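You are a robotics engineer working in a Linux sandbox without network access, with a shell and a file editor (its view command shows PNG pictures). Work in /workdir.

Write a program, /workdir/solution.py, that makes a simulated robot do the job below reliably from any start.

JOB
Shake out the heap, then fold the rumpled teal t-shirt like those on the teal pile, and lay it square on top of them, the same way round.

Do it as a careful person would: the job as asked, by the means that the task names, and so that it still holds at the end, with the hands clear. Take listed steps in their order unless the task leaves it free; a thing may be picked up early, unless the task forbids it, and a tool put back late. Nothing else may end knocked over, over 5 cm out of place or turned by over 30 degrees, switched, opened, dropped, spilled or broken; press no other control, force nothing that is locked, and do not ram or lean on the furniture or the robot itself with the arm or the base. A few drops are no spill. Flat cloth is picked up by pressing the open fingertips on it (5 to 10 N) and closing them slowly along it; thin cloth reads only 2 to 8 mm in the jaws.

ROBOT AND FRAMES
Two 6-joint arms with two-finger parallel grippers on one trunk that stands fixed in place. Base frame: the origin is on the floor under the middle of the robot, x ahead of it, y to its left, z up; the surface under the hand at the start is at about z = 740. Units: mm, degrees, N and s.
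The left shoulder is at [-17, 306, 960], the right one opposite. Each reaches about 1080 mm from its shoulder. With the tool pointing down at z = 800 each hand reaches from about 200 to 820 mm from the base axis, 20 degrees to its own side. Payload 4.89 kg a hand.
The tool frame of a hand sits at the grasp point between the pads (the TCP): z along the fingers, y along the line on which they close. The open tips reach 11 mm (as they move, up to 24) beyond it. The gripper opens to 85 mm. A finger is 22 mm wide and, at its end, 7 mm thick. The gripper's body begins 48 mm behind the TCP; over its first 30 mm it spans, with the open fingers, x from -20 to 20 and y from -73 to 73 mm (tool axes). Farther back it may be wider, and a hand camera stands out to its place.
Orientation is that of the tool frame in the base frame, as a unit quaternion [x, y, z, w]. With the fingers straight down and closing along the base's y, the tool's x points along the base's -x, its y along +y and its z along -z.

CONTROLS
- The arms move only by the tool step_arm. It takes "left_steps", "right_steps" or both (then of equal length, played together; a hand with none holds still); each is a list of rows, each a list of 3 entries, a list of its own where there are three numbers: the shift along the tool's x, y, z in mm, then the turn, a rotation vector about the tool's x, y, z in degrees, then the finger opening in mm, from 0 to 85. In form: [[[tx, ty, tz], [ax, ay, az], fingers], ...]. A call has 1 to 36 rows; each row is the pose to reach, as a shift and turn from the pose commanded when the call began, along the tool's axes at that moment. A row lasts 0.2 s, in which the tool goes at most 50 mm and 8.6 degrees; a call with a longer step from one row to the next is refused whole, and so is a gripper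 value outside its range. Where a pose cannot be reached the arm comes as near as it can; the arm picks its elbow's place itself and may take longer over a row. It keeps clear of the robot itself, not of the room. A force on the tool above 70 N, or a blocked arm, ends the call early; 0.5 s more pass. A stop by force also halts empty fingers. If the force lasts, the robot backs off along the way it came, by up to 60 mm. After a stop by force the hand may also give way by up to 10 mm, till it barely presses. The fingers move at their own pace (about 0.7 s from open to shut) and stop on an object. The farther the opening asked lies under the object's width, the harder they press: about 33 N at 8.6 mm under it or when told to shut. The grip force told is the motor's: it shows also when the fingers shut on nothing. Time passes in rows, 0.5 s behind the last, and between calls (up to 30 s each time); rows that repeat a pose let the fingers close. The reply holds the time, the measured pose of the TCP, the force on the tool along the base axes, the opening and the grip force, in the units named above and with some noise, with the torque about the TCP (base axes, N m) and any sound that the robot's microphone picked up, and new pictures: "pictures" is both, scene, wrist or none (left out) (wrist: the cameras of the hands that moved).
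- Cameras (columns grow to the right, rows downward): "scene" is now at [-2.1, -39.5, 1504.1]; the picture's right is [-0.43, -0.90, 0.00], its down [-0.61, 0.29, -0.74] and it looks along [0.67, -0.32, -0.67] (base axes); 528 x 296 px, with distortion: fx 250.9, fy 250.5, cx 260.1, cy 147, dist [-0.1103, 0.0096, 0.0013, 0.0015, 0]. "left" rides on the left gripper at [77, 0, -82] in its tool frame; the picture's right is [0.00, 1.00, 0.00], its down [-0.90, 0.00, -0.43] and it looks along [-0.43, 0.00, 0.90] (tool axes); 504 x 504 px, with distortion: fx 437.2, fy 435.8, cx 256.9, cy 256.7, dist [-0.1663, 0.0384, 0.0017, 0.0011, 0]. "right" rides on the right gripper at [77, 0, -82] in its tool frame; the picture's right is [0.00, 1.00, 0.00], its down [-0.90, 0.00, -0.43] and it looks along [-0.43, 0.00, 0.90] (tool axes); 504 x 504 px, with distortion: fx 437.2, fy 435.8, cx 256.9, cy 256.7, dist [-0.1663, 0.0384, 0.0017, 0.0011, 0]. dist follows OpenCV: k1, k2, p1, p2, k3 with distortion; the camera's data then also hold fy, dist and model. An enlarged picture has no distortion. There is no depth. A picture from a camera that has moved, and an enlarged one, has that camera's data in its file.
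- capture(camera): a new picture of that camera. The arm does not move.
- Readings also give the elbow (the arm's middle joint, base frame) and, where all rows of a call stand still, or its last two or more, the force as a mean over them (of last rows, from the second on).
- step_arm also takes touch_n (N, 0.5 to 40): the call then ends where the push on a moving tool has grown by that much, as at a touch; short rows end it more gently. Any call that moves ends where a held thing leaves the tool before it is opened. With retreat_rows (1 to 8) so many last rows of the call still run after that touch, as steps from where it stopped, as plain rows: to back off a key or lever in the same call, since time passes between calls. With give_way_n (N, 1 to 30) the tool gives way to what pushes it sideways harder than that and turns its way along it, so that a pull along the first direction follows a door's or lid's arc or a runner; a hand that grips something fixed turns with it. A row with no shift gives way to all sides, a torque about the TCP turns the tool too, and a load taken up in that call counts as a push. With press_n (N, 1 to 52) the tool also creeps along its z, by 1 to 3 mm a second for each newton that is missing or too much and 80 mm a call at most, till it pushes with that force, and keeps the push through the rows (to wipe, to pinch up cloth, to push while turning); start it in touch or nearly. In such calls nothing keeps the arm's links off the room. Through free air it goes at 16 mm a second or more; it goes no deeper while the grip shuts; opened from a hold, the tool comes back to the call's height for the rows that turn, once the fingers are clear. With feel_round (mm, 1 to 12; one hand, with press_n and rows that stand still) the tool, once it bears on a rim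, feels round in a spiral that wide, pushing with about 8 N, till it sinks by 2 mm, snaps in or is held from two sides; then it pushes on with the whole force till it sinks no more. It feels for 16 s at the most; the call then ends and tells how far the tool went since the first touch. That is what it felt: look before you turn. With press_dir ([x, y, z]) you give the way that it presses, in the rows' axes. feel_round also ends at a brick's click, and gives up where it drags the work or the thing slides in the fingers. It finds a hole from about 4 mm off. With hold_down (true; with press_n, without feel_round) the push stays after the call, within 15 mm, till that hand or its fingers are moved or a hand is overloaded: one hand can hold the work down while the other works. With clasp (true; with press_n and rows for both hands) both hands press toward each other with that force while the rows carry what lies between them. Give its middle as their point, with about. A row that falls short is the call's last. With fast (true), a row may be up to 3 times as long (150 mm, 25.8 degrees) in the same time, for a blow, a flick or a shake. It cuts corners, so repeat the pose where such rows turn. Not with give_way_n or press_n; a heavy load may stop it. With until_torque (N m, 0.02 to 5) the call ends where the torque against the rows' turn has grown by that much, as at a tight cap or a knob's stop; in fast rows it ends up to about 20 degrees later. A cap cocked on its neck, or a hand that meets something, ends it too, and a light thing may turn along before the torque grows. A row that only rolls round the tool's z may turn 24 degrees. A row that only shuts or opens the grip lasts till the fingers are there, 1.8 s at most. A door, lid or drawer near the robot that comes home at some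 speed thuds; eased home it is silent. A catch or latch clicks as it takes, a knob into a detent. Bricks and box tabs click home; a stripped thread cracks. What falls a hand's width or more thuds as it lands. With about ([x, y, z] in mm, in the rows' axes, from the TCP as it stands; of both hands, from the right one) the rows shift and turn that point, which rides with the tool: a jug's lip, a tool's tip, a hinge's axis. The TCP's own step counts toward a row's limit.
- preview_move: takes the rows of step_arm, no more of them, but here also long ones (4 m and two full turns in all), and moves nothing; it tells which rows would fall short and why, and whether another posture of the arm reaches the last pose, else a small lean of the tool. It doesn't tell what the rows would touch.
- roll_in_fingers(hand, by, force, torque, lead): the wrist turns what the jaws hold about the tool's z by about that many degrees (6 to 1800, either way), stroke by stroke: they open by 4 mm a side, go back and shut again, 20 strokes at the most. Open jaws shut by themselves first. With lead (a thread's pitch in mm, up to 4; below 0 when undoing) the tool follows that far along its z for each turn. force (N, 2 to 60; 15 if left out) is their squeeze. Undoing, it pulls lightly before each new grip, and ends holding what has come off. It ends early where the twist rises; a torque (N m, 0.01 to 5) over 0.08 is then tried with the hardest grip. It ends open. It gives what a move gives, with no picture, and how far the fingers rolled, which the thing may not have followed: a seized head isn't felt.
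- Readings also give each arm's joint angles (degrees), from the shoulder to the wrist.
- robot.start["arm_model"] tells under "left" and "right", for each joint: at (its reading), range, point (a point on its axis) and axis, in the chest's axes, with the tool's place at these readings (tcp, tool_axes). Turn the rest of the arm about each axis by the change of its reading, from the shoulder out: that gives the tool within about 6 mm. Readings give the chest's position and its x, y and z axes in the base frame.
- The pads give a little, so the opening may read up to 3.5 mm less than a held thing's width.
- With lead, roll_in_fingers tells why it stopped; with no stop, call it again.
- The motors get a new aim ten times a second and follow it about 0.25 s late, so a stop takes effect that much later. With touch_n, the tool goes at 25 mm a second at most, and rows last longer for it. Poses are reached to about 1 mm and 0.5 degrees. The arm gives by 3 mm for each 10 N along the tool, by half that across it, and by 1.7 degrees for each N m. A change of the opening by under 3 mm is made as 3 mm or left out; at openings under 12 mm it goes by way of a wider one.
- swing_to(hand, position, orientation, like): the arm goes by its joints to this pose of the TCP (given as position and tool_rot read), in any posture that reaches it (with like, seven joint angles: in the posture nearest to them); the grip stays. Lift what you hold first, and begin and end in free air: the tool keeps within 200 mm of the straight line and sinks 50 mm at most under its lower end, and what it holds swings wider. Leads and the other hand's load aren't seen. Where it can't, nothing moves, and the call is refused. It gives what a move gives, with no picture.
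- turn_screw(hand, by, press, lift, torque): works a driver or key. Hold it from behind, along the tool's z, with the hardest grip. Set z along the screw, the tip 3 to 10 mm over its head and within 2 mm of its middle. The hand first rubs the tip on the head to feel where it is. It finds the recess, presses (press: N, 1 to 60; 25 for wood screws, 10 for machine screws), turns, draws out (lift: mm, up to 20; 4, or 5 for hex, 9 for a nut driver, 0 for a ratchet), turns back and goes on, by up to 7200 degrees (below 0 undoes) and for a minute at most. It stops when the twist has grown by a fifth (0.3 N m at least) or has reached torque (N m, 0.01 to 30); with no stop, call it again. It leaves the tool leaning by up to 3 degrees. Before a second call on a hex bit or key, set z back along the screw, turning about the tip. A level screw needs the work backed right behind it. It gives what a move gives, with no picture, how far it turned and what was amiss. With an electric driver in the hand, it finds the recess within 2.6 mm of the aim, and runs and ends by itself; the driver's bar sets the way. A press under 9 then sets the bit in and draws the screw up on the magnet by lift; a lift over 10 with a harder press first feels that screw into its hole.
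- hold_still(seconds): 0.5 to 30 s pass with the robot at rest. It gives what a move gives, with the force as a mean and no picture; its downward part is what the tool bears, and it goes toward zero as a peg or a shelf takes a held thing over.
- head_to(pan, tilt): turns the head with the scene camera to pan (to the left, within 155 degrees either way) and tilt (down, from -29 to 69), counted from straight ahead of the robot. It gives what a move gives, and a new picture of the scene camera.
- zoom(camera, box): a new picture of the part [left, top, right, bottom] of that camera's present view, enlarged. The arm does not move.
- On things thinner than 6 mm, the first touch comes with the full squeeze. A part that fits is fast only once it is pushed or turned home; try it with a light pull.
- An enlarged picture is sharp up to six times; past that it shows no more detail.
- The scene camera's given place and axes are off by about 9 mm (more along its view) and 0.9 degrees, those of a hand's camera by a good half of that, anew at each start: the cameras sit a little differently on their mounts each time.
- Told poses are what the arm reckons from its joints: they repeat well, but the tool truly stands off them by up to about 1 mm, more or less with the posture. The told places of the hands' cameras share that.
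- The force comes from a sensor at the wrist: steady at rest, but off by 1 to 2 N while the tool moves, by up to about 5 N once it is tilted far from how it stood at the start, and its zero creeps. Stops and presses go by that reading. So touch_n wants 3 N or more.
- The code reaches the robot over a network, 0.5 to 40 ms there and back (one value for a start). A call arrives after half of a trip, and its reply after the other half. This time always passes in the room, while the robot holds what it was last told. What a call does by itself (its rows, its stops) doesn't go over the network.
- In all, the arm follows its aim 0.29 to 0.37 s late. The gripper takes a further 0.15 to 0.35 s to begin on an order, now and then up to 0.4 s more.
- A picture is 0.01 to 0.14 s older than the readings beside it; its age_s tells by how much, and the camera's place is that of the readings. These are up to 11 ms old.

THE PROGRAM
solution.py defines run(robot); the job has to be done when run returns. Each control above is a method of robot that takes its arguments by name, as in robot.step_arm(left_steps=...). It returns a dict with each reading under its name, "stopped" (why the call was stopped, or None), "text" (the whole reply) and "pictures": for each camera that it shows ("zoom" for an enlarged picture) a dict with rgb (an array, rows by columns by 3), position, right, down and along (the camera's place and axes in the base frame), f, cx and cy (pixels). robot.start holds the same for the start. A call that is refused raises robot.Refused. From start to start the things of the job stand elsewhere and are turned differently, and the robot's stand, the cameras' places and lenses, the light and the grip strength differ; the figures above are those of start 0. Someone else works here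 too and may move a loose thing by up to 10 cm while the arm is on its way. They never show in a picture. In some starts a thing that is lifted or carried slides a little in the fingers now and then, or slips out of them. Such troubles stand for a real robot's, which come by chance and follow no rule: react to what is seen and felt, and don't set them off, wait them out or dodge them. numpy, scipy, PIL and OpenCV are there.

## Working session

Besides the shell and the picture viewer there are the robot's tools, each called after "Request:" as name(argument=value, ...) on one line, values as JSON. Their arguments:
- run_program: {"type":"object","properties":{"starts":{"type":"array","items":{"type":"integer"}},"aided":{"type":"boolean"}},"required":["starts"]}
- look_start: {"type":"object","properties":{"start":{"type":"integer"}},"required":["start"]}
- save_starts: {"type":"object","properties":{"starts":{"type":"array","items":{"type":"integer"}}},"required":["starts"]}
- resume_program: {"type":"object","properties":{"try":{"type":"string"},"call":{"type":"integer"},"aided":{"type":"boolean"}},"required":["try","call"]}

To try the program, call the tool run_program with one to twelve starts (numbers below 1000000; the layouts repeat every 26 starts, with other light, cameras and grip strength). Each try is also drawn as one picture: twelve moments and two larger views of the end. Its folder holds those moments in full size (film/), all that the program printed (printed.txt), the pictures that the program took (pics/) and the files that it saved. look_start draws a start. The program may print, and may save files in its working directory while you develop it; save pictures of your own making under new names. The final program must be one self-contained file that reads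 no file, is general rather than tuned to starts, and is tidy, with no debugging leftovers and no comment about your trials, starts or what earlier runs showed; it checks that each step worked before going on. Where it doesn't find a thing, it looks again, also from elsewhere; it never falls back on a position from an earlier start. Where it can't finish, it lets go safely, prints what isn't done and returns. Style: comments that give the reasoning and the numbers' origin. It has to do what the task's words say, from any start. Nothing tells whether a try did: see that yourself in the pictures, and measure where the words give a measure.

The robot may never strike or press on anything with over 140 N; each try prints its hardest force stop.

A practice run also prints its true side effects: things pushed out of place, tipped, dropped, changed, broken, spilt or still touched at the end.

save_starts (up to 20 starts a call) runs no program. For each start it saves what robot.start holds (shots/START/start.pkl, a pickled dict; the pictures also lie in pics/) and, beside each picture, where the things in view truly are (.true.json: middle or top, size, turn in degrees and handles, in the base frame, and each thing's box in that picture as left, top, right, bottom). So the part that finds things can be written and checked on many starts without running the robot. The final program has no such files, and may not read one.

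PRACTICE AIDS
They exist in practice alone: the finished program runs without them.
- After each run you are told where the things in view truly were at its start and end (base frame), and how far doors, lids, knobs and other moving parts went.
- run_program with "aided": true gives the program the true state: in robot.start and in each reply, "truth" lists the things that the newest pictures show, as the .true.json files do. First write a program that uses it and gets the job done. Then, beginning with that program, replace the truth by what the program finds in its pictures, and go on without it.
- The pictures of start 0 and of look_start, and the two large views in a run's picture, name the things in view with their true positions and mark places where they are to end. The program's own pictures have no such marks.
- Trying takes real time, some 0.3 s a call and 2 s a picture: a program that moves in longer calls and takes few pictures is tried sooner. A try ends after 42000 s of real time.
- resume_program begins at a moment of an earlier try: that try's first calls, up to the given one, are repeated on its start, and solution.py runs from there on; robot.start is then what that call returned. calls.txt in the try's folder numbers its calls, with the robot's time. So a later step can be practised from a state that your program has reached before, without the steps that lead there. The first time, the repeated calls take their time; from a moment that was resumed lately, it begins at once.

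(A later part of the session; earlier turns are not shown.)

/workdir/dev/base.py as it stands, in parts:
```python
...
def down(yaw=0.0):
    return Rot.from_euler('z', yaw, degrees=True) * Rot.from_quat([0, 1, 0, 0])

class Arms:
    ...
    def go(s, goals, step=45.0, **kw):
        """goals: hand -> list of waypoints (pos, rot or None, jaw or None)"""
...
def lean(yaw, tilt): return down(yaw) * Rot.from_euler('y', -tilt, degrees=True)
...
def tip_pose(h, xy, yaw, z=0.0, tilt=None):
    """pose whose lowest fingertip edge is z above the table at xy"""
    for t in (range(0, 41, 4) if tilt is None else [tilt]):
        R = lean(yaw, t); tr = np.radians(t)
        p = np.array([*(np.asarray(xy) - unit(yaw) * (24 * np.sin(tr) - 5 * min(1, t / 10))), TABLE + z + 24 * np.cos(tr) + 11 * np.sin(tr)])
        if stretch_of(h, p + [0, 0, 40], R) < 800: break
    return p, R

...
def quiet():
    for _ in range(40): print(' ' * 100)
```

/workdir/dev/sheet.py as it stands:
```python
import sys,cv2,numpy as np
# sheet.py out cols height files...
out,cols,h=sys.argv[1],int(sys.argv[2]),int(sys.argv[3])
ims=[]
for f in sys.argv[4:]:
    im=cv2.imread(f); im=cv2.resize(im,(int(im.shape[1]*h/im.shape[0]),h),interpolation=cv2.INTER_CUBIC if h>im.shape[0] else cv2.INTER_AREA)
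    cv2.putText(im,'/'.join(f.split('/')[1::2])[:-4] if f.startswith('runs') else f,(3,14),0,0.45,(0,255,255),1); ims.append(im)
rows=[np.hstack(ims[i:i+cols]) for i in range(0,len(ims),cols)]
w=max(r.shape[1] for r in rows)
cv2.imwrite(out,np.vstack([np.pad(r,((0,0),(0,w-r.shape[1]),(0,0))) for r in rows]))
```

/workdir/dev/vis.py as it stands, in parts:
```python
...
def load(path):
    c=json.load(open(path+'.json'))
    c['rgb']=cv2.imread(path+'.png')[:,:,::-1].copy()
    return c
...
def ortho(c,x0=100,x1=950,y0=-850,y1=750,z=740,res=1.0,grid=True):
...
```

```bash
cd /workdir; ls runs; for d in runs/007*; do echo $d; grep -v '^ *$' $d/printed.txt | grep -v '^     \[' | cut -c1-200; done
```

```text
002_start1
004_start0
005_start0
006_start0
006_start5
007_start0
007_start12
007_start21
007_start4
007_start5
007_start7
runs/007_start0
0 {'o': 30, 'ins': 16, 'press': False, 'hy': 90, 'fast': 0}
near real 27 t 8.5 L [609.0, -179.6, 900.0] F[-0.2, 0.2, -0.6] o30.4 g0 R [764.0, -518.4, 899.7] F[0.1, 0.0, -0.4] o30.4 g0
above t 10.6 L [699.0, -288.9, 767.5] F[-0.7, -0.1, 0.8] o30.4 g0 R [784.9, -487.8, 766.6] F[-0.5, 0.6, 3.4] o30.4 g1
pinched t 16.4 L [698.7, -288.7, 767.8] F[-0.4, -0.2, 0.3] o3.0 g5 R [785.4, -487.6, 767.0] F[0.1, 0.1, 4.4] o3.4 g11
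 real 419 t 16.4 L [698.7, -288.7, 767.8] F[-0.4, -0.2, 0.3] o3.0 g5 R [785.4, -487.6, 767.0] F[0.1, 0.1, 4.4] o3.4 g11
up real 715 t 21.6 L [560.4, 379.9, 1199.7] F[0.5, -0.7, 0.3] o3.0 g4 R [560.8, -40.5, 1200.1] F[0.4, 0.3, -1.0] o3.4 g11
off left [ 560.  430. 1200.] [560.1, 414.7, 1199.5]
off right [ 560. -120. 1200.] [560.5, -97.2, 1199.1]
   NOTE ["stopped in row 7 (right hand): the force on the tool changed by as much as was asked; the commanded pose now lies on the row's line, as far along as the tool got"]
taut real 856 t 25.0 L [560.1, 414.7, 1199.5] F[-0.2, -2.3, -0.7] o3.0 g4 R [560.5, -97.2, 1199.1] F[0.1, 2.3, -0.4] o3.4 g11
shaken real 945 t 27.1 L [560.3, 411.0, 1199.3] F[0.6, -0.9, 0.0] o3.0 g5 R [560.6, -92.7, 1199.0] F[0.6, 2.1, -1.1] o3.4 g11
laid real 1179 t 32.1 L [741.1, 391.4, 772.6] F[-0.3, -0.4, 0.8] o30.0 g0 R [738.6, -114.6, 772.9] F[-0.2, -0.2, 0.1] o30.4 g0
clear real 1223 t 34.6 L [480.1, 400.2, 980.3] F[0.1, -0.4, 0.2] o30.0 g0 R [478.6, -169.6, 981.2] F[-0.4, 0.4, -0.1] o30.4 g0
hem width 318.3975502418321
above t 36.9 L [457.4, 293.7, 765.8] F[-0.3, 0.1, 1.2] o30.0 g0 R [493.4, -23.2, 765.8] F[0.1, 0.1, 0.0] o30.4 g0
pinched t 39.4 L [457.5, 293.6, 766.3] F[-0.2, 0.3, 2.5] o1.5 g33 R [493.4, -23.2, 766.2] F[-0.1, 0.1, 1.1] o1.5 g32
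 real 1373 t 39.4 L [457.5, 293.6, 766.3] F[-0.2, 0.3, 2.5] o1.5 g33 R [493.4, -23.2, 766.2] F[-0.1, 0.1, 1.1] o1.5 g32
hem up real 1471 t 42.1 L [399.6, 320.4, 1229.4] F[-0.3, 0.9, -0.5] o1.5 g33 R [399.5, 1.9, 1230.2] F[0.1, 0.5, -0.9] o1.5 g33
laid2 real 1596 t 46.9 L [780.6, 319.8, 769.5] F[-0.4, 0.1, 2.0] o1.5 g32 R [778.0, 0.2, 768.0] F[-0.3, 0.3, 1.0] o1.5 g33
clear real 1632 t 50.4 L [600.0, 420.5, 1000.9] F[0.5, -0.2, 0.1] o30.4 g0 R [598.6, -170.1, 1000.5] F[0.2, 0.5, -1.3] o29.6 g0
runs/007_start12
12 {'o': 30, 'ins': 10, 'press': False, 'hy': 0, 'fast': 0}
near real 25 t 8.6 L [558.2, -259.3, 900.3] F[0.1, -0.1, 0.3] o30.5 g0 R [784.4, -565.3, 900.7] F[0.2, -0.1, -0.3] o30.0 g0
above t 10.6 L [645.9, -367.8, 767.8] F[-0.1, -0.2, 0.7] o30.5 g0 R [804.8, -535.7, 766.3] F[-0.3, 0.2, 3.3] o30.0 g0
pinched t 16.3 L [645.7, -367.8, 767.9] F[-0.4, -0.6, 0.8] o2.7 g6 R [805.0, -535.4, 767.2] F[0.6, 0.9, 4.7] o3.5 g9
 real 368 t 16.3 L [645.7, -367.8, 767.9] F[-0.4, -0.6, 0.8] o2.7 g6 R [805.0, -535.4, 767.2] F[0.6, 0.9, 4.7] o3.5 g9
up real 660 t 21.6 L [561.0, 379.3, 1199.7] F[0.0, -0.2, -0.2] o2.7 g6 R [559.7, -40.0, 1200.4] F[0.4, -0.2, -0.2] o3.5 g8
off left [ 560.  430. 1200.] [560.8, 417.9, 1199.5]
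off right [ 560. -120. 1200.] [559.9, -103.1, 1199.9]
   NOTE ["stopped in row 8 (right hand): the force on the tool changed by as much as was asked; the commanded pose now lies on the row's line, as far along as the tool got"]
taut real 804 t 25.1 L [560.8, 417.9, 1199.5] F[0.1, -2.2, 0.0] o2.7 g6 R [559.9, -103.1, 1199.9] F[0.3, 1.7, 0.2] o3.5 g8
shaken real 880 t 27.1 L [560.6, 414.1, 1200.9] F[0.6, -1.5, -0.7] o2.7 g6 R [559.4, -98.8, 1200.6] F[0.4, 1.8, 0.0] o3.5 g8
laid real 1143 t 32.8 L [738.6, 396.2, 772.3] F[-0.2, 0.1, -0.1] o29.7 g0 R [739.7, -118.2, 772.5] F[0.1, -0.4, 0.3] o29.7 g0
clear real 1176 t 36.4 L [478.7, 401.1, 980.5] F[0.0, 0.0, 0.4] o29.7 g0 R [479.7, -168.8, 980.5] F[0.0, 0.0, -0.1] o29.7 g0
hem width 321.155725466634
above t 38.7 L [476.0, 290.3, 766.2] F[0.0, -0.2, 2.5] o29.7 g0 R [466.4, -30.3, 766.1] F[-0.5, 0.2, 3.3] o29.7 g1
pinched t 40.3 L [476.0, 290.0, 766.4] F[0.1, -0.5, 3.6] o0.0 g25 R [466.6, -30.1, 766.5] F[0.2, 0.7, 3.4] o0.0 g25
 real 1290 t 40.3 L [476.0, 290.0, 766.4] F[0.1, -0.5, 3.6] o0.0 g25 R [466.6, -30.1, 766.5] F[0.2, 0.7, 3.4] o0.0 g25
hem up real 1341 t 43.0 L [399.5, 321.8, 1230.1] F[0.2, -0.1, -0.3] o0.0 g25 R [399.5, 0.2, 1229.9] F[0.3, 0.0, -0.1] o0.0 g25
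laid2 real 1390 t 47.6 L [778.4, 322.3, 768.4] F[-0.8, 0.2, 1.4] o0.0 g25 R [779.2, -0.7, 768.5] F[0.0, 0.3, 0.2] o0.0 g25
clear real 1463 t 50.9 L [599.2, 421.7, 1000.2] F[0.1, -0.1, -0.4] o30.0 g0 R [599.2, -169.6, 999.6] F[0.4, -0.5, -0.2] o30.0 g0
runs/007_start21
21 {'o': 22, 'ins': 16, 'press': False, 'hy': 90, 'fast': 2}
near real 23 t 8.1 L [570.1, -138.0, 900.2] F[-0.3, -0.5, 0.3] o21.9 g0 R [685.5, -489.2, 899.9] F[-0.1, -0.4, -0.2] o21.9 g0
above t 10.1 L [660.1, -248.0, 766.1] F[-0.3, -0.6, 3.1] o21.9 g0 R [705.7, -459.0, 766.9] F[-0.5, 0.0, 2.6] o21.9 g0
pinched t 15.8 L [659.9, -248.0, 766.3] F[-0.4, -0.4, 3.1] o3.6 g3 R [705.8, -458.9, 766.9] F[0.1, -0.3, 3.6] o2.4 g25
 real 411 t 15.8 L [659.9, -248.0, 766.3] F[-0.4, -0.4, 3.1] o3.6 g3 R [705.8, -458.9, 766.9] F[0.1, -0.3, 3.6] o2.4 g25
up real 638 t 19.8 L [559.8, 380.1, 1200.1] F[0.4, -0.4, 0.3] o2.4 g24 R [559.9, -38.7, 1200.5] F[0.8, -0.7, -0.1] o2.4 g25
off left [ 560.  430. 1200.] [560.3, 414.2, 1199.5]
off right [ 560. -120. 1200.] [559.9, -94.4, 1200.2]
   NOTE ["stopped in row 7 (right hand): the force on the tool changed by as much as was asked; the commanded pose now lies on the row's line, as far along as the tool got"]
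taut real 767 t 23.0 L [560.3, 414.2, 1199.5] F[-0.6, -1.6, -0.3] o2.4 g25 R [559.9, -94.4, 1200.2] F[-0.2, 1.2, -0.6] o2.4 g24
shaken real 873 t 25.9 L [559.4, 410.7, 1201.1] F[0.2, -1.5, -0.4] o2.4 g25 R [560.2, -90.1, 1200.4] F[0.3, 1.2, -0.2] o2.4 g25
laid real 1139 t 31.6 L [739.6, 391.8, 772.3] F[-0.3, -0.2, 0.5] o30.3 g0 R [739.2, -109.5, 772.0] F[-0.1, -0.1, -0.3] o30.3 g0
clear real 1170 t 34.9 L [480.9, 401.0, 980.4] F[-0.2, -0.5, 0.5] o30.3 g0 R [480.7, -170.2, 980.6] F[0.0, 0.0, 0.3] o30.3 g0
hem width 319.0564213426835
above t 37.1 L [472.1, 293.8, 766.1] F[-0.1, 0.2, 2.7] o22.5 g0 R [464.2, -27.2, 766.3] F[0.3, -0.5, 2.9] o22.5 g0
pinched t 38.7 L [472.3, 293.7, 766.2] F[0.3, 0.1, 3.7] o1.5 g25 R [464.6, -27.0, 766.3] F[0.5, 0.0, 3.5] o1.5 g24
 real 1276 t 38.7 L [472.3, 293.7, 766.2] F[0.3, 0.1, 3.7] o1.5 g25 R [464.6, -27.0, 766.3] F[0.5, 0.0, 3.5] o1.5 g24
hem up real 1414 t 42.2 L [400.9, 319.4, 1230.8] F[-0.5, 0.3, -0.4] o1.5 g25 R [400.7, -0.9, 1230.3] F[-0.6, -0.5, -0.7] o1.5 g24
laid2 real 1565 t 47.2 L [780.1, 320.6, 768.5] F[-0.7, 0.0, 1.9] o1.5 g25 R [779.9, 1.0, 768.0] F[-0.6, -0.3, 2.2] o1.5 g25
clear real 1605 t 50.6 L [600.5, 420.4, 1001.4] F[0.2, -0.5, -0.1] o29.7 g0 R [600.8, -169.8, 1000.5] F[0.1, 0.5, 0.4] o29.7 g0
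runs/007_start4
4 {'o': 22, 'ins': 12, 'press': False, 'hy': 135, 'fast': 1}
near real 20 t 6.3 L [630.0, -235.9, 899.5] F[0.3, -0.3, -0.5] o22.0 g0 R [726.3, -598.2, 899.5] F[-0.3, 0.1, 0.2] o22.0 g0
above t 8.4 L [718.2, -337.7, 766.8] F[0.6, -1.4, 0.1] o22.0 g0 R [746.8, -567.1, 766.2] F[0.0, -0.3, 3.0] o22.0 g0
pinched t 10.9 L [718.0, -337.6, 767.2] F[0.8, -1.6, 0.4] o1.4 g33 R [746.8, -567.1, 766.3] F[0.6, 0.1, 3.5] o2.2 g33
 real 196 t 10.9 L [718.0, -337.6, 767.2] F[0.8, -1.6, 0.4] o1.4 g33 R [746.8, -567.1, 766.3] F[0.6, 0.1, 3.5] o2.2 g33
up real 413 t 15.4 L [559.6, 379.5, 1199.6] F[0.0, -0.3, -0.7] o1.4 g33 R [560.3, -40.0, 1199.4] F[-0.4, 0.2, -0.4] o2.2 g32
off left [ 560.  430. 1200.] [560.2, 416.4, 1199.9]
off right [ 560. -120. 1200.] [560.0, -98.1, 1199.1]
   NOTE ["stopped in row 7 (right hand): the force on the tool changed by as much as was asked; the commanded pose now lies on the row's line, as far along as the tool got"]
taut real 579 t 18.8 L [560.2, 416.4, 1199.9] F[0.0, -2.1, -0.5] o1.4 g33 R [560.0, -98.1, 1199.1] F[-0.2, 1.4, 0.1] o2.2 g32
shaken real 668 t 20.9 L [560.3, 412.1, 1200.5] F[-0.2, -1.7, -0.9] o1.4 g32 R [560.3, -93.6, 1199.5] F[0.1, 1.9, -0.3] o2.2 g33
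laid real 843 t 25.9 L [740.6, 391.5, 772.5] F[-0.5, 0.1, 0.0] o29.5 g0 R [740.2, -112.9, 772.5] F[-0.1, 0.1, 0.4] o29.9 g0
clear real 857 t 28.6 L [480.6, 400.2, 980.5] F[0.2, -0.1, -0.5] o29.5 g0 R [480.7, -169.7, 980.6] F[0.5, -0.1, 0.1] o29.9 g0
hem width 314.10189429546585
above t 31.0 L [471.6, 297.2, 766.1] F[-0.2, 0.0, 3.3] o21.6 g0 R [463.3, -16.9, 766.2] F[-0.2, 0.1, 2.5] o22.3 g0
pinched t 32.7 L [471.8, 297.0, 766.1] F[0.5, -0.8, 3.0] o0.0 g27 R [463.4, -16.8, 766.1] F[0.5, 0.5, 3.5] o2.2 g32
 real 973 t 32.7 L [471.8, 297.0, 766.1] F[0.5, -0.8, 3.0] o0.0 g27 R [463.4, -16.8, 766.1] F[0.5, 0.5, 3.5] o2.2 g32
hem up real 1104 t 35.4 L [400.0, 317.2, 1229.8] F[0.1, -0.3, -0.8] o0.0 g27 R [399.4, 1.9, 1230.7] F[-0.2, 0.0, -0.9] o2.2 g33
laid2 real 1254 t 38.5 L [781.1, 316.8, 768.9] F[-0.4, -0.5, -0.2] o0.0 g26 R [780.3, 4.2, 769.5] F[-1.0, -0.3, 0.7] o2.2 g33
clear real 1349 t 41.8 L [600.8, 419.9, 1000.6] F[0.0, 0.0, -0.5] o29.9 g0 R [600.5, -169.8, 1000.6] F[0.0, 0.0, 0.0] o29.9 g0
runs/007_start5
5 {'o': 30, 'ins': 16, 'press': True, 'hy': 135, 'fast': 0}
near real 27 t 8.9 L [533.9, -180.8, 899.9] F[0.7, -0.2, 1.1] o30.5 g0 R [761.5, -469.0, 899.8] F[-0.2, -0.3, -0.2] o30.0 g0
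above t 10.9 L [624.3, -291.0, 767.2] F[0.2, -0.5, 2.5] o30.5 g0 R [782.2, -438.4, 766.5] F[-0.5, 0.6, 2.8] o30.5 g0
pinched t 16.5 L [624.2, -291.6, 767.8] F[0.2, -1.4, 6.0] o3.1 g7 R [782.2, -438.0, 766.7] F[0.6, 0.6, 7.1] o3.1 g9
 real 413 t 16.5 L [624.2, -291.6, 767.8] F[0.2, -1.4, 6.0] o3.1 g7 R [782.2, -438.0, 766.7] F[0.6, 0.6, 7.1] o3.1 g9
off right [ 560.  -40. 1200.] [559.7, -39.2, 1195.6]
up real 657 t 20.6 L [559.6, 380.2, 1197.7] F[0.1, -0.5, 0.0] o3.1 g7 R [559.7, -39.2, 1195.6] F[-0.2, 0.0, -1.1] o3.1 g8
off left [ 560.  430. 1200.] [559.7, 414.2, 1197.8]
off right [ 560. -120. 1200.] [559.8, -94.0, 1194.9]
   NOTE ["stopped in row 7 (right hand): the force on the tool changed by as much as was asked; the commanded pose now lies on the row's line, as far along as the tool got"]
taut real 792 t 23.8 L [559.7, 414.2, 1197.8] F[0.3, -2.6, -0.2] o3.1 g7 R [559.8, -94.0, 1194.9] F[0.2, 2.4, -0.4] o3.1 g9
shaken real 870 t 25.8 L [558.4, 409.1, 1200.6] F[-0.3, -2.1, 0.4] o3.1 g7 R [559.4, -90.8, 1197.1] F[0.1, 1.2, -0.2] o3.1 g8
laid real 1095 t 30.6 L [740.6, 390.0, 773.0] F[-0.3, -0.6, 0.3] o30.5 g0 R [738.9, -111.9, 772.3] F[-0.1, -0.6, -0.3] o30.5 g0
clear real 1132 t 33.0 L [480.5, 400.1, 979.5] F[0.3, 0.1, -0.4] o30.5 g0 R [479.5, -169.7, 980.5] F[-0.1, 0.2, -1.5] o30.5 g0
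hem width 325.1538097577822
above t 35.2 L [475.7, 293.8, 766.4] F[-0.3, -0.1, 3.9] o30.5 g0 R [465.1, -30.8, 766.4] F[0.2, 0.1, 0.1] o30.5 g0
pinched t 37.0 L [475.8, 294.0, 766.8] F[0.0, -1.8, 6.1] o0.0 g20 R [464.9, -31.2, 765.8] F[-1.3, 0.2, 6.4] o0.0 g19
 real 1254 t 37.0 L [475.8, 294.0, 766.8] F[0.0, -1.8, 6.1] o0.0 g20 R [464.9, -31.2, 765.8] F[-1.3, 0.2, 6.4] o0.0 g19
hem up real 1293 t 39.6 L [399.4, 320.1, 1228.2] F[0.1, -0.5, 0.0] o0.0 g19 R [398.0, -1.5, 1226.8] F[-0.2, -0.1, -0.6] o0.0 g20
laid2 real 1341 t 44.2 L [779.3, 323.7, 767.2] F[-1.4, -0.3, 2.5] o0.0 g19 R [779.7, -4.1, 765.5] F[-0.2, -0.6, -0.5] o0.0 g20
clear real 1426 t 47.4 L [598.9, 420.0, 998.6] F[0.1, -0.3, 0.0] o30.0 g0 R [598.8, -170.0, 996.9] F[0.3, 0.0, -0.9] o30.0 g0
runs/007_start7
7 {'o': 40, 'ins': 16, 'press': False, 'hy': 45, 'fast': 1}
near real 26 t 8.5 L [494.1, -277.1, 900.0] F[-0.2, -0.2, -0.3] o39.7 g0 R [681.1, -598.6, 900.7] F[0.2, 0.4, -0.2] o40.0 g0
above t 10.5 L [583.2, -386.1, 767.0] F[-0.1, -0.9, 0.4] o39.7 g0 R [701.0, -568.4, 766.3] F[-0.5, -0.2, 2.6] o40.0 g0
pinched t 16.2 L [582.9, -385.7, 767.8] F[-0.4, -0.5, 1.1] o2.5 g10 R [701.6, -568.2, 767.8] F[0.2, 0.3, 4.2] o4.0 g7
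 real 429 t 16.2 L [582.9, -385.7, 767.8] F[-0.4, -0.5, 1.1] o2.5 g10 R [701.6, -568.2, 767.8] F[0.2, 0.3, 4.2] o4.0 g7
up real 715 t 21.7 L [560.7, 379.9, 1200.1] F[-1.1, 0.2, -0.5] o2.5 g10 R [559.9, -40.0, 1200.1] F[-0.4, 0.0, 0.0] o3.7 g7
off left [ 560.  430. 1200.] [560.8, 412.0, 1199.8]
off right [ 560. -120. 1200.] [559.5, -91.0, 1200.1]
   NOTE ["stopped in row 6 (right hand): the force on the tool changed by as much as was asked; the commanded pose now lies on the row's line, as far along as the tool got"]
taut real 840 t 24.8 L [560.8, 412.0, 1199.8] F[-0.2, -1.2, -0.7] o2.5 g10 R [559.5, -91.0, 1200.1] F[-0.3, 1.6, 0.0] o3.7 g6
shaken real 929 t 27.0 L [560.2, 408.1, 1200.1] F[-0.8, -1.5, -0.6] o2.5 g10 R [559.8, -87.2, 1199.4] F[-0.2, 1.1, 0.0] o3.7 g7
laid real 1188 t 32.8 L [738.4, 389.9, 772.2] F[-0.9, 0.0, 0.1] o30.4 g0 R [737.6, -106.4, 771.1] F[0.2, 0.4, 0.7] o29.4 g0
clear real 1239 t 35.2 L [478.5, 401.3, 979.7] F[-0.5, 0.4, -0.4] o30.4 g0 R [478.6, -170.4, 980.4] F[-0.5, 0.6, 0.0] o29.4 g0
hem width 323.39604202896487
above t 37.5 L [463.7, 303.6, 764.8] F[-0.3, 0.0, -0.1] o40.3 g0 R [479.8, -22.0, 764.7] F[-0.1, 0.3, 0.6] o39.7 g0
pinched t 39.0 L [463.9, 303.6, 765.0] F[-0.3, 0.1, 0.1] o1.9 g30 R [479.8, -22.0, 765.7] F[0.0, 0.0, 0.7] o1.6 g31
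 real 1316 t 39.0 L [463.9, 303.6, 765.0] F[-0.3, 0.1, 0.1] o1.9 g30 R [479.8, -22.0, 765.7] F[0.0, 0.0, 0.7] o1.6 g31
hem up real 1431 t 41.6 L [399.3, 322.4, 1230.0] F[0.3, -0.8, -0.6] o1.9 g31 R [400.0, -1.9, 1230.6] F[-0.6, -0.3, -0.6] o1.6 g31
laid2 real 1537 t 44.7 L [778.0, 323.5, 767.6] F[-1.4, 0.1, 0.1] o1.9 g31 R [777.7, -1.3, 768.0] F[-0.9, 1.1, 2.8] o1.6 g30
clear real 1590 t 48.0 L [598.1, 421.1, 1000.5] F[-0.4, 1.1, -1.0] o30.1 g0 R [598.9, -169.8, 999.4] F[-0.1, -0.5, 0.1] o30.4 g0
```

```bash
cd /workdir; f=""; for s in 0 21 7; do z=($(ls runs/007_start$s/pics/*zoom.png)); f="$f ${z[2]} ${z[3]} ${z[5]}"; done; z=($(ls runs/007_start0/pics/*zoom.png)); y=($(ls runs/007_start21/pics/*zoom.png)); x=($(ls runs/007_start5/pics/*zoom.png)); python3 dev/sheet.py view/a.png 3 296 $f ${z[4]} ${y[4]} ${x[3]}
```

```text
(no output)
```

View /workdir/view/a.png

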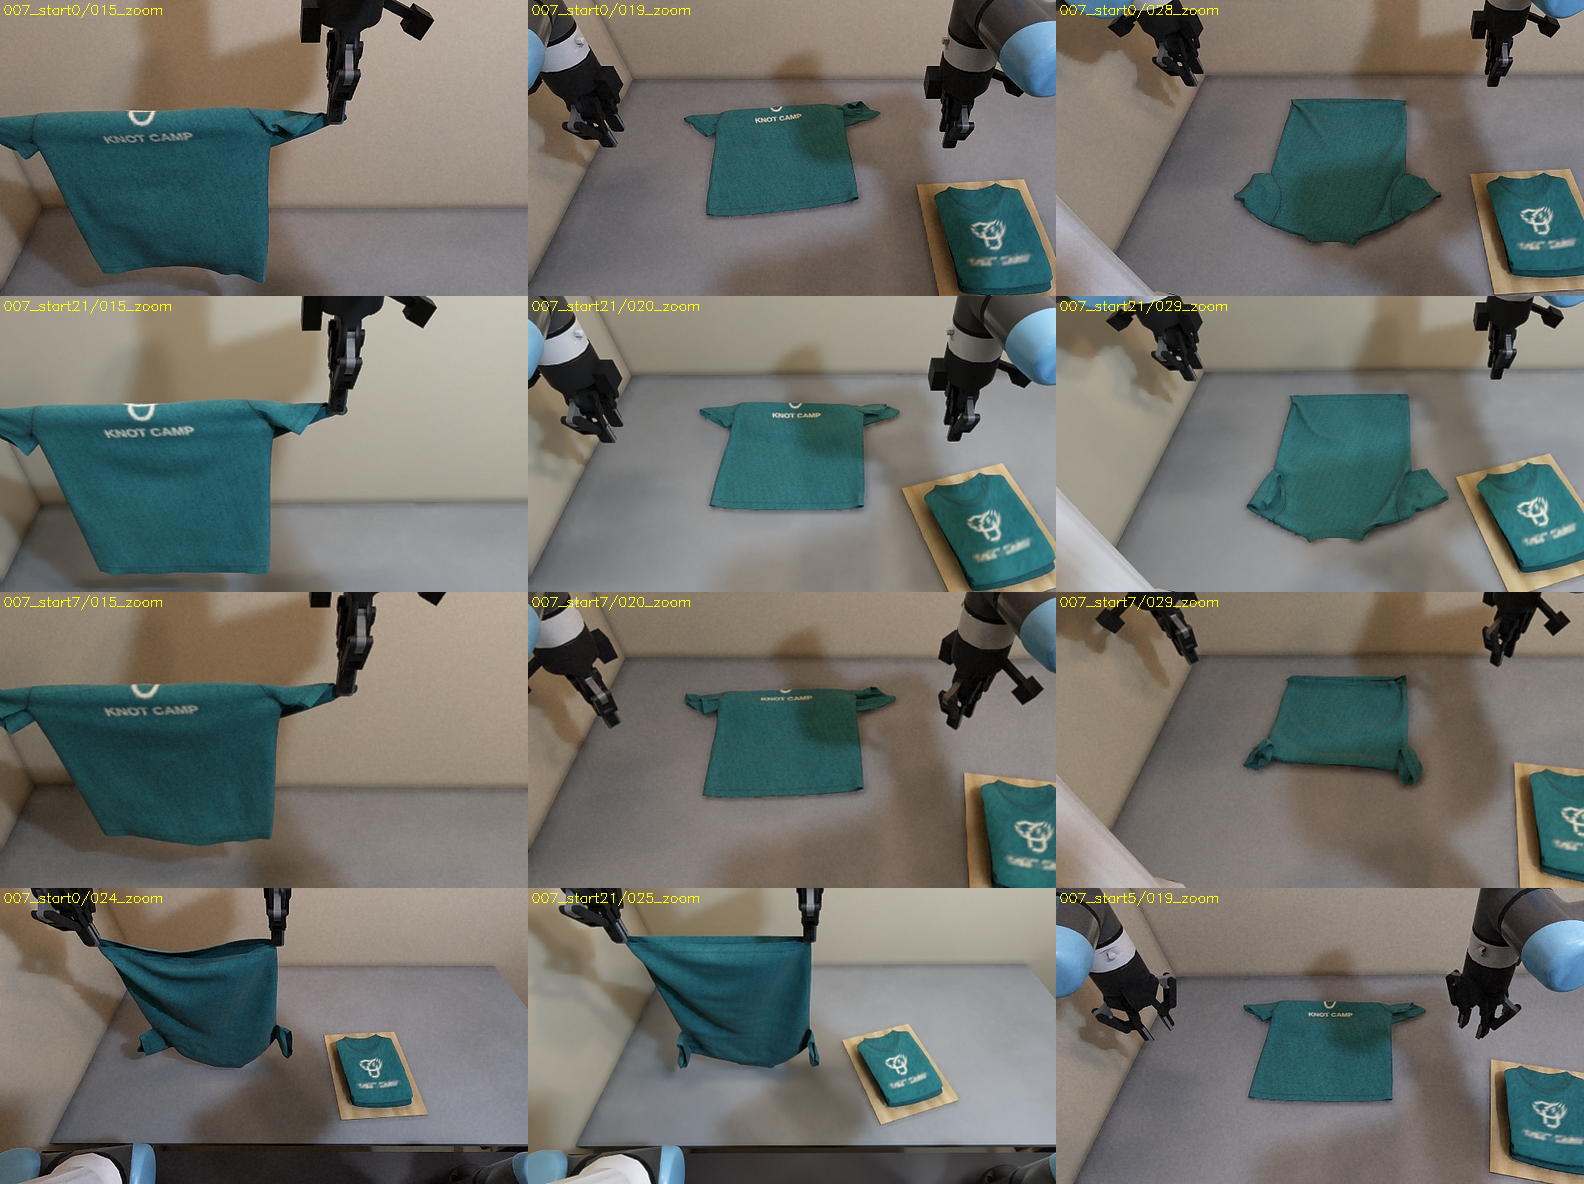

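```bash
cd /workdir; python3 - <<'E'
import sys,glob; sys.path.insert(0,'dev')
from vis import *
ims=[]
for s,oc in ((0,[[780.0, 315.0], [779.0, 0.0], [471.0, -62.0], [470.0, 368.0],[362,155]]),(21,[[776.0, 317.0], [783.0, 1.0], [454.0, -75.0], [430.0, 308.0],[365,147]])):
    f=sorted(glob.glob(f'runs/007_start{s}/pics/*zoom.png'))[-1][:-4]
    x0,x1,y0,y1=280,850,-140,450;res=.75
    im=ortho(load(f),x0,x1,y0,y1,z=743,res=res)
    im=cv2.convertScaleAbs(im,alpha=1.5)
    for p in oc: cv2.circle(im,(int((y1-p[1])/res),int((x1-p[0])/res)),3,(255,0,255),-1)
    ims.append(im)
cv2.imwrite('view/a.png',np.hstack(ims))
E
grep -A1 clear runs/007_start0/printed.txt | cut -c1-200; cat runs/007_start0/calls.txt | tr '\n' ';'
```

```text
clear real 1223 t 34.6 L [480.1, 400.2, 980.3] F[0.1, -0.4, 0.2] o30.0 g0 R [478.6, -169.6, 981.2] F[-0.4, 0.4, -0.1] o30.4 g0
     [[456, 293, 742], [495, -23, 750], [752, -63, 749], [730, 385, 752]] neck [659.0, 159.0, 742.0] open 0.71 top 768.0
--
clear real 1632 t 50.4 L [600.0, 420.5, 1000.9] F[0.5, -0.2, 0.1] o30.4 g0 R [598.6, -170.1, 1000.5] F[0.2, 0.5, -1.3] o29.6 g0
     [[780, 315, 750], [779, 0, 747], [471, -62, 747], [470, 368, 747]] neck [362.0, 155.0, 742.0] open 0.95 top 764.0
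1 1.3 s head_to;2 4.4 s step_arm;3 8.5 s step_arm;4 10.6 s step_arm;5 16.4 s step_arm;6 21.6 s step_arm;7 21.7 s capture;8 21.7 s zoom;9 25.0 s step_arm;10 25.0 s capture;11 25.0 s zoom;12 27.1 s step_arm;13 27.1 s capture;14 27.1 s zoom;15 32.1 s step_arm;16 34.6 s step_arm;17 34.6 s capture;18 34.6 s zoom;19 36.9 s step_arm;20 39.4 s step_arm;21 42.1 s step_arm;22 42.2 s capture;23 42.2 s zoom;24 46.9 s step_arm;25 50.4 s step_arm;26 50.4 s capture;27 50.4 s zoom;
```

View /workdir/view/a.png

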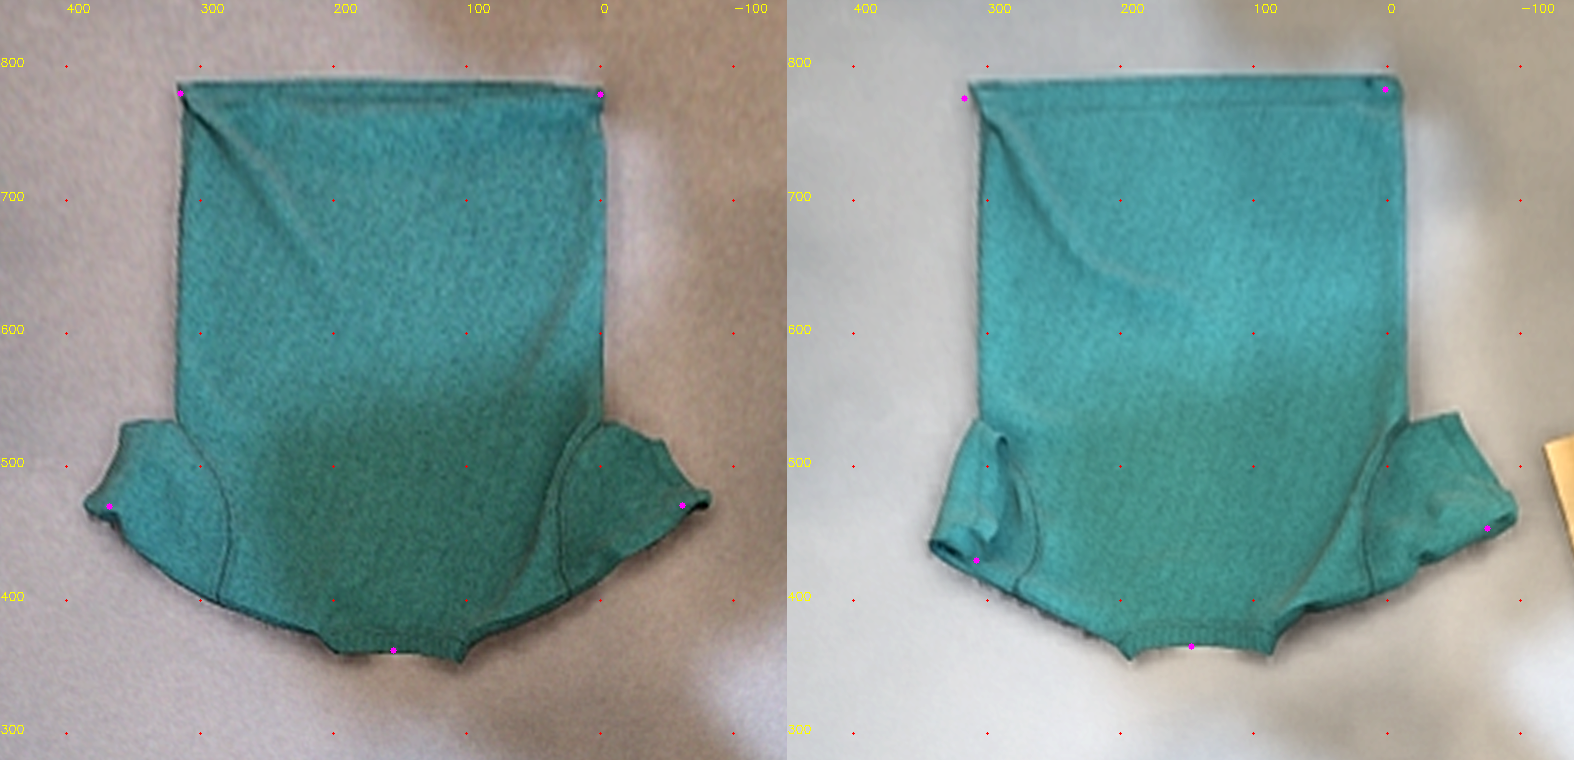

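```bash
cd /workdir; cat > dev/e5.py <<'E'
def prev(A, tag, goals):
    args={}
    for h,g in goals.items():
        inv=A.rot[h].inv()
        p,r=g
        args[h+'_steps']=[[inv.apply(np.array(q,float)-A.pos[h]).tolist(),(inv*r).as_rotvec(degrees=True).tolist(),20.0] for q in (np.array(p)+[0,0,120],p)]
    try:
        r=A.robot.preview_move(**args); print(tag,'|',r['text'].replace('\n',' ')[:330])
    except A.robot.Refused as e: print(tag,'refused',e)
    return r
def run(robot):
    A = Arms(robot)
    r=A.go({'left': ([560, 300, 950], down(-90),20), 'right': ([560, -20, 950], down(90),20)})
    for d,t in ((160,0),(130,0),(130,10),(110,15),(100,20)):
        for x in (770,400):
            r=prev(A,f'pair d{d} t{t} x{x}',{'left':([x,150+d/2,770],lean(-90,t)),'right':([x,150-d/2,770],lean(90,t))})
    print(r.keys())
    prev(A,'leftside Lnear',{'left':([460,380,765],down(0)),'right':tip_pose('right',[765,300],45)})
    prev(A,'leftside Lnear end',{'left':([460,100,765],down(0)),'right':tip_pose('right',[765,180],45)})
    prev(A,'leftside Lfar',{'right':([460,380,765],down(0)),'left':tip_pose('left',[765,300],0)})
    prev(A,'rightside Rnear',{'right':([460,-80,765],down(0)),'left':tip_pose('left',[765,0],0)})
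    prev(A,'rightside Rnear end',{'right':([460,200,765],down(0)),'left':tip_pose('left',[765,120],0)})
    prev(A,'hem along x',{'right':([400,150,765],down(0)),'left':tip_pose('left',[720,150],0)})
    prev(A,'hem along x2',{'left':([400,150,765],down(0)),'right':tip_pose('right',[720,150],0)})
    r=A.go({'left': ([500, -150, 1000], lean(-90,15),20), 'right': ([500, -400, 1000], lean(90,15),20)})
    for x,y,z in ((265,-330,810),(300,-370,810),(300,-270,810),(540,-370,810),(540,-370,1030),(265,-330,1030)):
        for pitch in (0,20,35):
            P=Rot.from_euler('y',pitch,degrees=True)
            prev(A,f'pile {x} {y} {z} p{pitch}',{'left':([x,y+60,z],P*lean(-90,15)),'right':([x,y-60,z],P*lean(90,15))})
    quiet()
E
cat dev/base.py dev/e5.py > solution.py
```

```text
(no output)
```

Request:
run_program(starts=[0])

```text
start 0: the program ran to its end; ended at 7 s after 37 calls; force stops 0; side effects: none; picture: runs/008_start0/film.png
truly, at the start (base frame, mm): teal t-shirt middle [752.0, -382.0, 772.0], its own corners (two of the hem, then the upper outer ends) [[673.0, -377.0, 741.0], [746.0, -378.0, 741.0], [789.0, -486.0, 741.0], [707.0, -299.0, 741.0]], the middle of its top edge [833.0, -415.0, 745.0], 20% lying open; folded teal t-shirt middle [401.0, -273.0, 777.0], turned -85.0 degrees; folded teal t-shirt middle [403.0, -279.0, 756.0], turned -88.0 degrees; shirt board middle [401.0, -278.0, 743.0], turned -87.0 degrees
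truly, at the end (base frame, mm): teal t-shirt middle [752.0, -382.0, 772.0], its own corners (two of the hem, then the upper outer ends) [[673.0, -377.0, 741.0], [746.0, -378.0, 741.0], [789.0, -486.0, 741.0], [707.0, -299.0, 741.0]], the middle of its top edge [833.0, -415.0, 745.0], 20% lying open; folded teal t-shirt middle [401.0, -273.0, 777.0], turned -85.0 degrees; folded teal t-shirt middle [403.0, -279.0, 756.0], turned -88.0 degrees; shirt board middle [401.0, -278.0, 743.0], turned -87.0 degrees
```

```bash
cd /workdir; grep -v '^ *$' runs/008_start0/printed.txt | cut -c1-260
```

```text
pair d160 t0 x770 | every row is in reach
pair d160 t0 x400 | every row is in reach
pair d130 t0 x770 | every row is in reach
pair d130 t0 x400 | every row is in reach
pair d130 t10 x770 | every row is in reach
pair d130 t10 x400 | every row is in reach
pair d110 t15 x770 | every row is in reach
pair d110 t15 x400 | every row is in reach
pair d100 t20 x770 | every row is in reach
pair d100 t20 x400 | every row is in reach
dict_keys(['stopped', 'text', 'every row is in reach', 'pictures'])
leftside Lnear | every row is in reach
leftside Lnear end | every row is in reach
leftside Lfar | right hand would fall short: row 1 (row 1: the arm would meet the other arm; short by 8.0 mm and 2.0 degrees; no clear posture reaches the last pose from here; it does with the tool turned by [11.0, -11.0, 0.0] degrees about the base axes)
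rightside Rnear | every row is in reach
rightside Rnear end | every row is in reach
hem along x | every row is in reach
hem along x2 | every row is in reach
pile 265 -330 810 p0 | left hand would fall short: row 1, 2 (row 1: the arm would meet the other arm; short by 13.0 mm and 0.0 degrees; another posture of the arm reaches the last pose) right hand would fall short: row 1, 2 (row 1: the arm would meet the robot
pile 265 -330 810 p20 | every row is in reach
pile 265 -330 810 p35 | every row is in reach
pile 300 -370 810 p0 | left hand would fall short: row 2 (row 2: the arm would meet the other arm; short by 119.0 mm and 0.0 degrees; another posture of the arm reaches the last pose) right hand would fall short: row 2 (row 2: the arm would meet the other arm;
pile 300 -370 810 p20 | every row is in reach
pile 300 -370 810 p35 | every row is in reach
pile 300 -270 810 p0 | right hand would fall short: row 2 (row 2: the arm would meet the robot's body; short by 18.0 mm and 0.0 degrees; no clear posture reaches the last pose from here; it does with the tool turned by [0.0, -14.0, -4.0] degrees about the base
pile 300 -270 810 p20 | every row is in reach
pile 300 -270 810 p35 | every row is in reach
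pile 540 -370 810 p0 | every row is in reach
pile 540 -370 810 p20 | every row is in reach
pile 540 -370 810 p35 | left hand would fall short: row 1 (row 1: joint 3 at its end (1 is at the shoulder); short by 6.0 mm and 1.0 degrees; another posture of the arm reaches the last pose)
pile 540 -370 1030 p0 | every row is in reach
pile 540 -370 1030 p20 | left hand would fall short: row 1, 2 (row 1: joint 3 at its end (1 is at the shoulder); short by 45.0 mm and 4.0 degrees; another posture of the arm reaches the last pose)
pile 540 -370 1030 p35 | left hand would fall short: row 1, 2 (row 1: joint 3 at its end (1 is at the shoulder); short by 68.0 mm and 11.0 degrees; no clear posture reaches the last pose from here; it does with the tool turned by [-14.0, -20.0, 17.0] degrees a
pile 265 -330 1030 p0 | every row is in reach
pile 265 -330 1030 p20 | every row is in reach
pile 265 -330 1030 p35 | every row is in reach
```

```bash
cd /workdir; python3 - <<'E'
import sys,glob,pickle; sys.path.insert(0,'dev')
from vis import *
ims=[]
for s in (0,3,6,10,13,19):
    d=pickle.load(open(f'shots/{s}/start.pkl','rb'))
    row=[]
    for h in ('left','right'):
        p=d['pictures'][h]; print(s,h,p['f'],p['cx'],p['cy'],p['dist'][:2],(p['position']-d[h+'_position']).round(1),p['along'],p['rgb'].shape)
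        row.append(cv2.convertScaleAbs(p['rgb'][290:,:,::-1],alpha=1.6))
    o=ortho(d['pictures']['scene'],100,1000,-1000,750,res=4.2)
    row.append(cv2.resize(o,(417,214)))
    ims.append(np.hstack(row))
cv2.imwrite('view/a.png',np.vstack(ims))
E
```

```text
0 left 437.2 256.9 256.7 [-0.1663  0.0384] [-76.5   0.6  80.9] [ 4.296e-01  4.000e-04 -9.031e-01] (504, 504, 3)
0 right 437.2 256.9 256.7 [-0.1663  0.0384] [-76.9  -0.1  82.2] [ 0.4302  0.0012 -0.9027] (504, 504, 3)
3 left 437.2 256.9 256.7 [-0.1663  0.0384] [-77.    0.7  80.9] [ 0.43   -0.001  -0.9028] (504, 504, 3)
3 right 437.2 256.9 256.7 [-0.1663  0.0384] [-77.3   0.   82.1] [ 0.4318 -0.0013 -0.902 ] (504, 504, 3)
6 left 437.2 256.9 256.7 [-0.1663  0.0384] [-76.   -0.4  80.3] [ 0.4304 -0.0012 -0.9027] (504, 504, 3)
6 right 437.2 256.9 256.7 [-0.1663  0.0384] [-77.2   0.4  82. ] [ 0.431  -0.0014 -0.9024] (504, 504, 3)
10 left 437.2 256.9 256.7 [-0.1663  0.0384] [-77.2   0.1  80.8] [ 0.4309  0.0032 -0.9024] (504, 504, 3)
10 right 437.2 256.9 256.7 [-0.1663  0.0384] [-76.8   0.   82.2] [ 0.4296  0.0016 -0.903 ] (504, 504, 3)
13 left 437.2 256.9 256.7 [-0.1663  0.0384] [-77.4   0.8  80.8] [ 0.4307 -0.0026 -0.9025] (504, 504, 3)
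13 right 437.2 256.9 256.7 [-0.1663  0.0384] [-77.    0.   82.1] [ 0.4305 -0.0021 -0.9026] (504, 504, 3)
19 left 437.2 256.9 256.7 [-0.1663  0.0384] [-76.7  -1.   80.5] [ 4.290e-01  1.000e-04 -9.033e-01] (504, 504, 3)
19 right 437.2 256.9 256.7 [-0.1663  0.0384] [-77.1  -0.3  82.6] [ 0.4306 -0.0015 -0.9026] (504, 504, 3)
```

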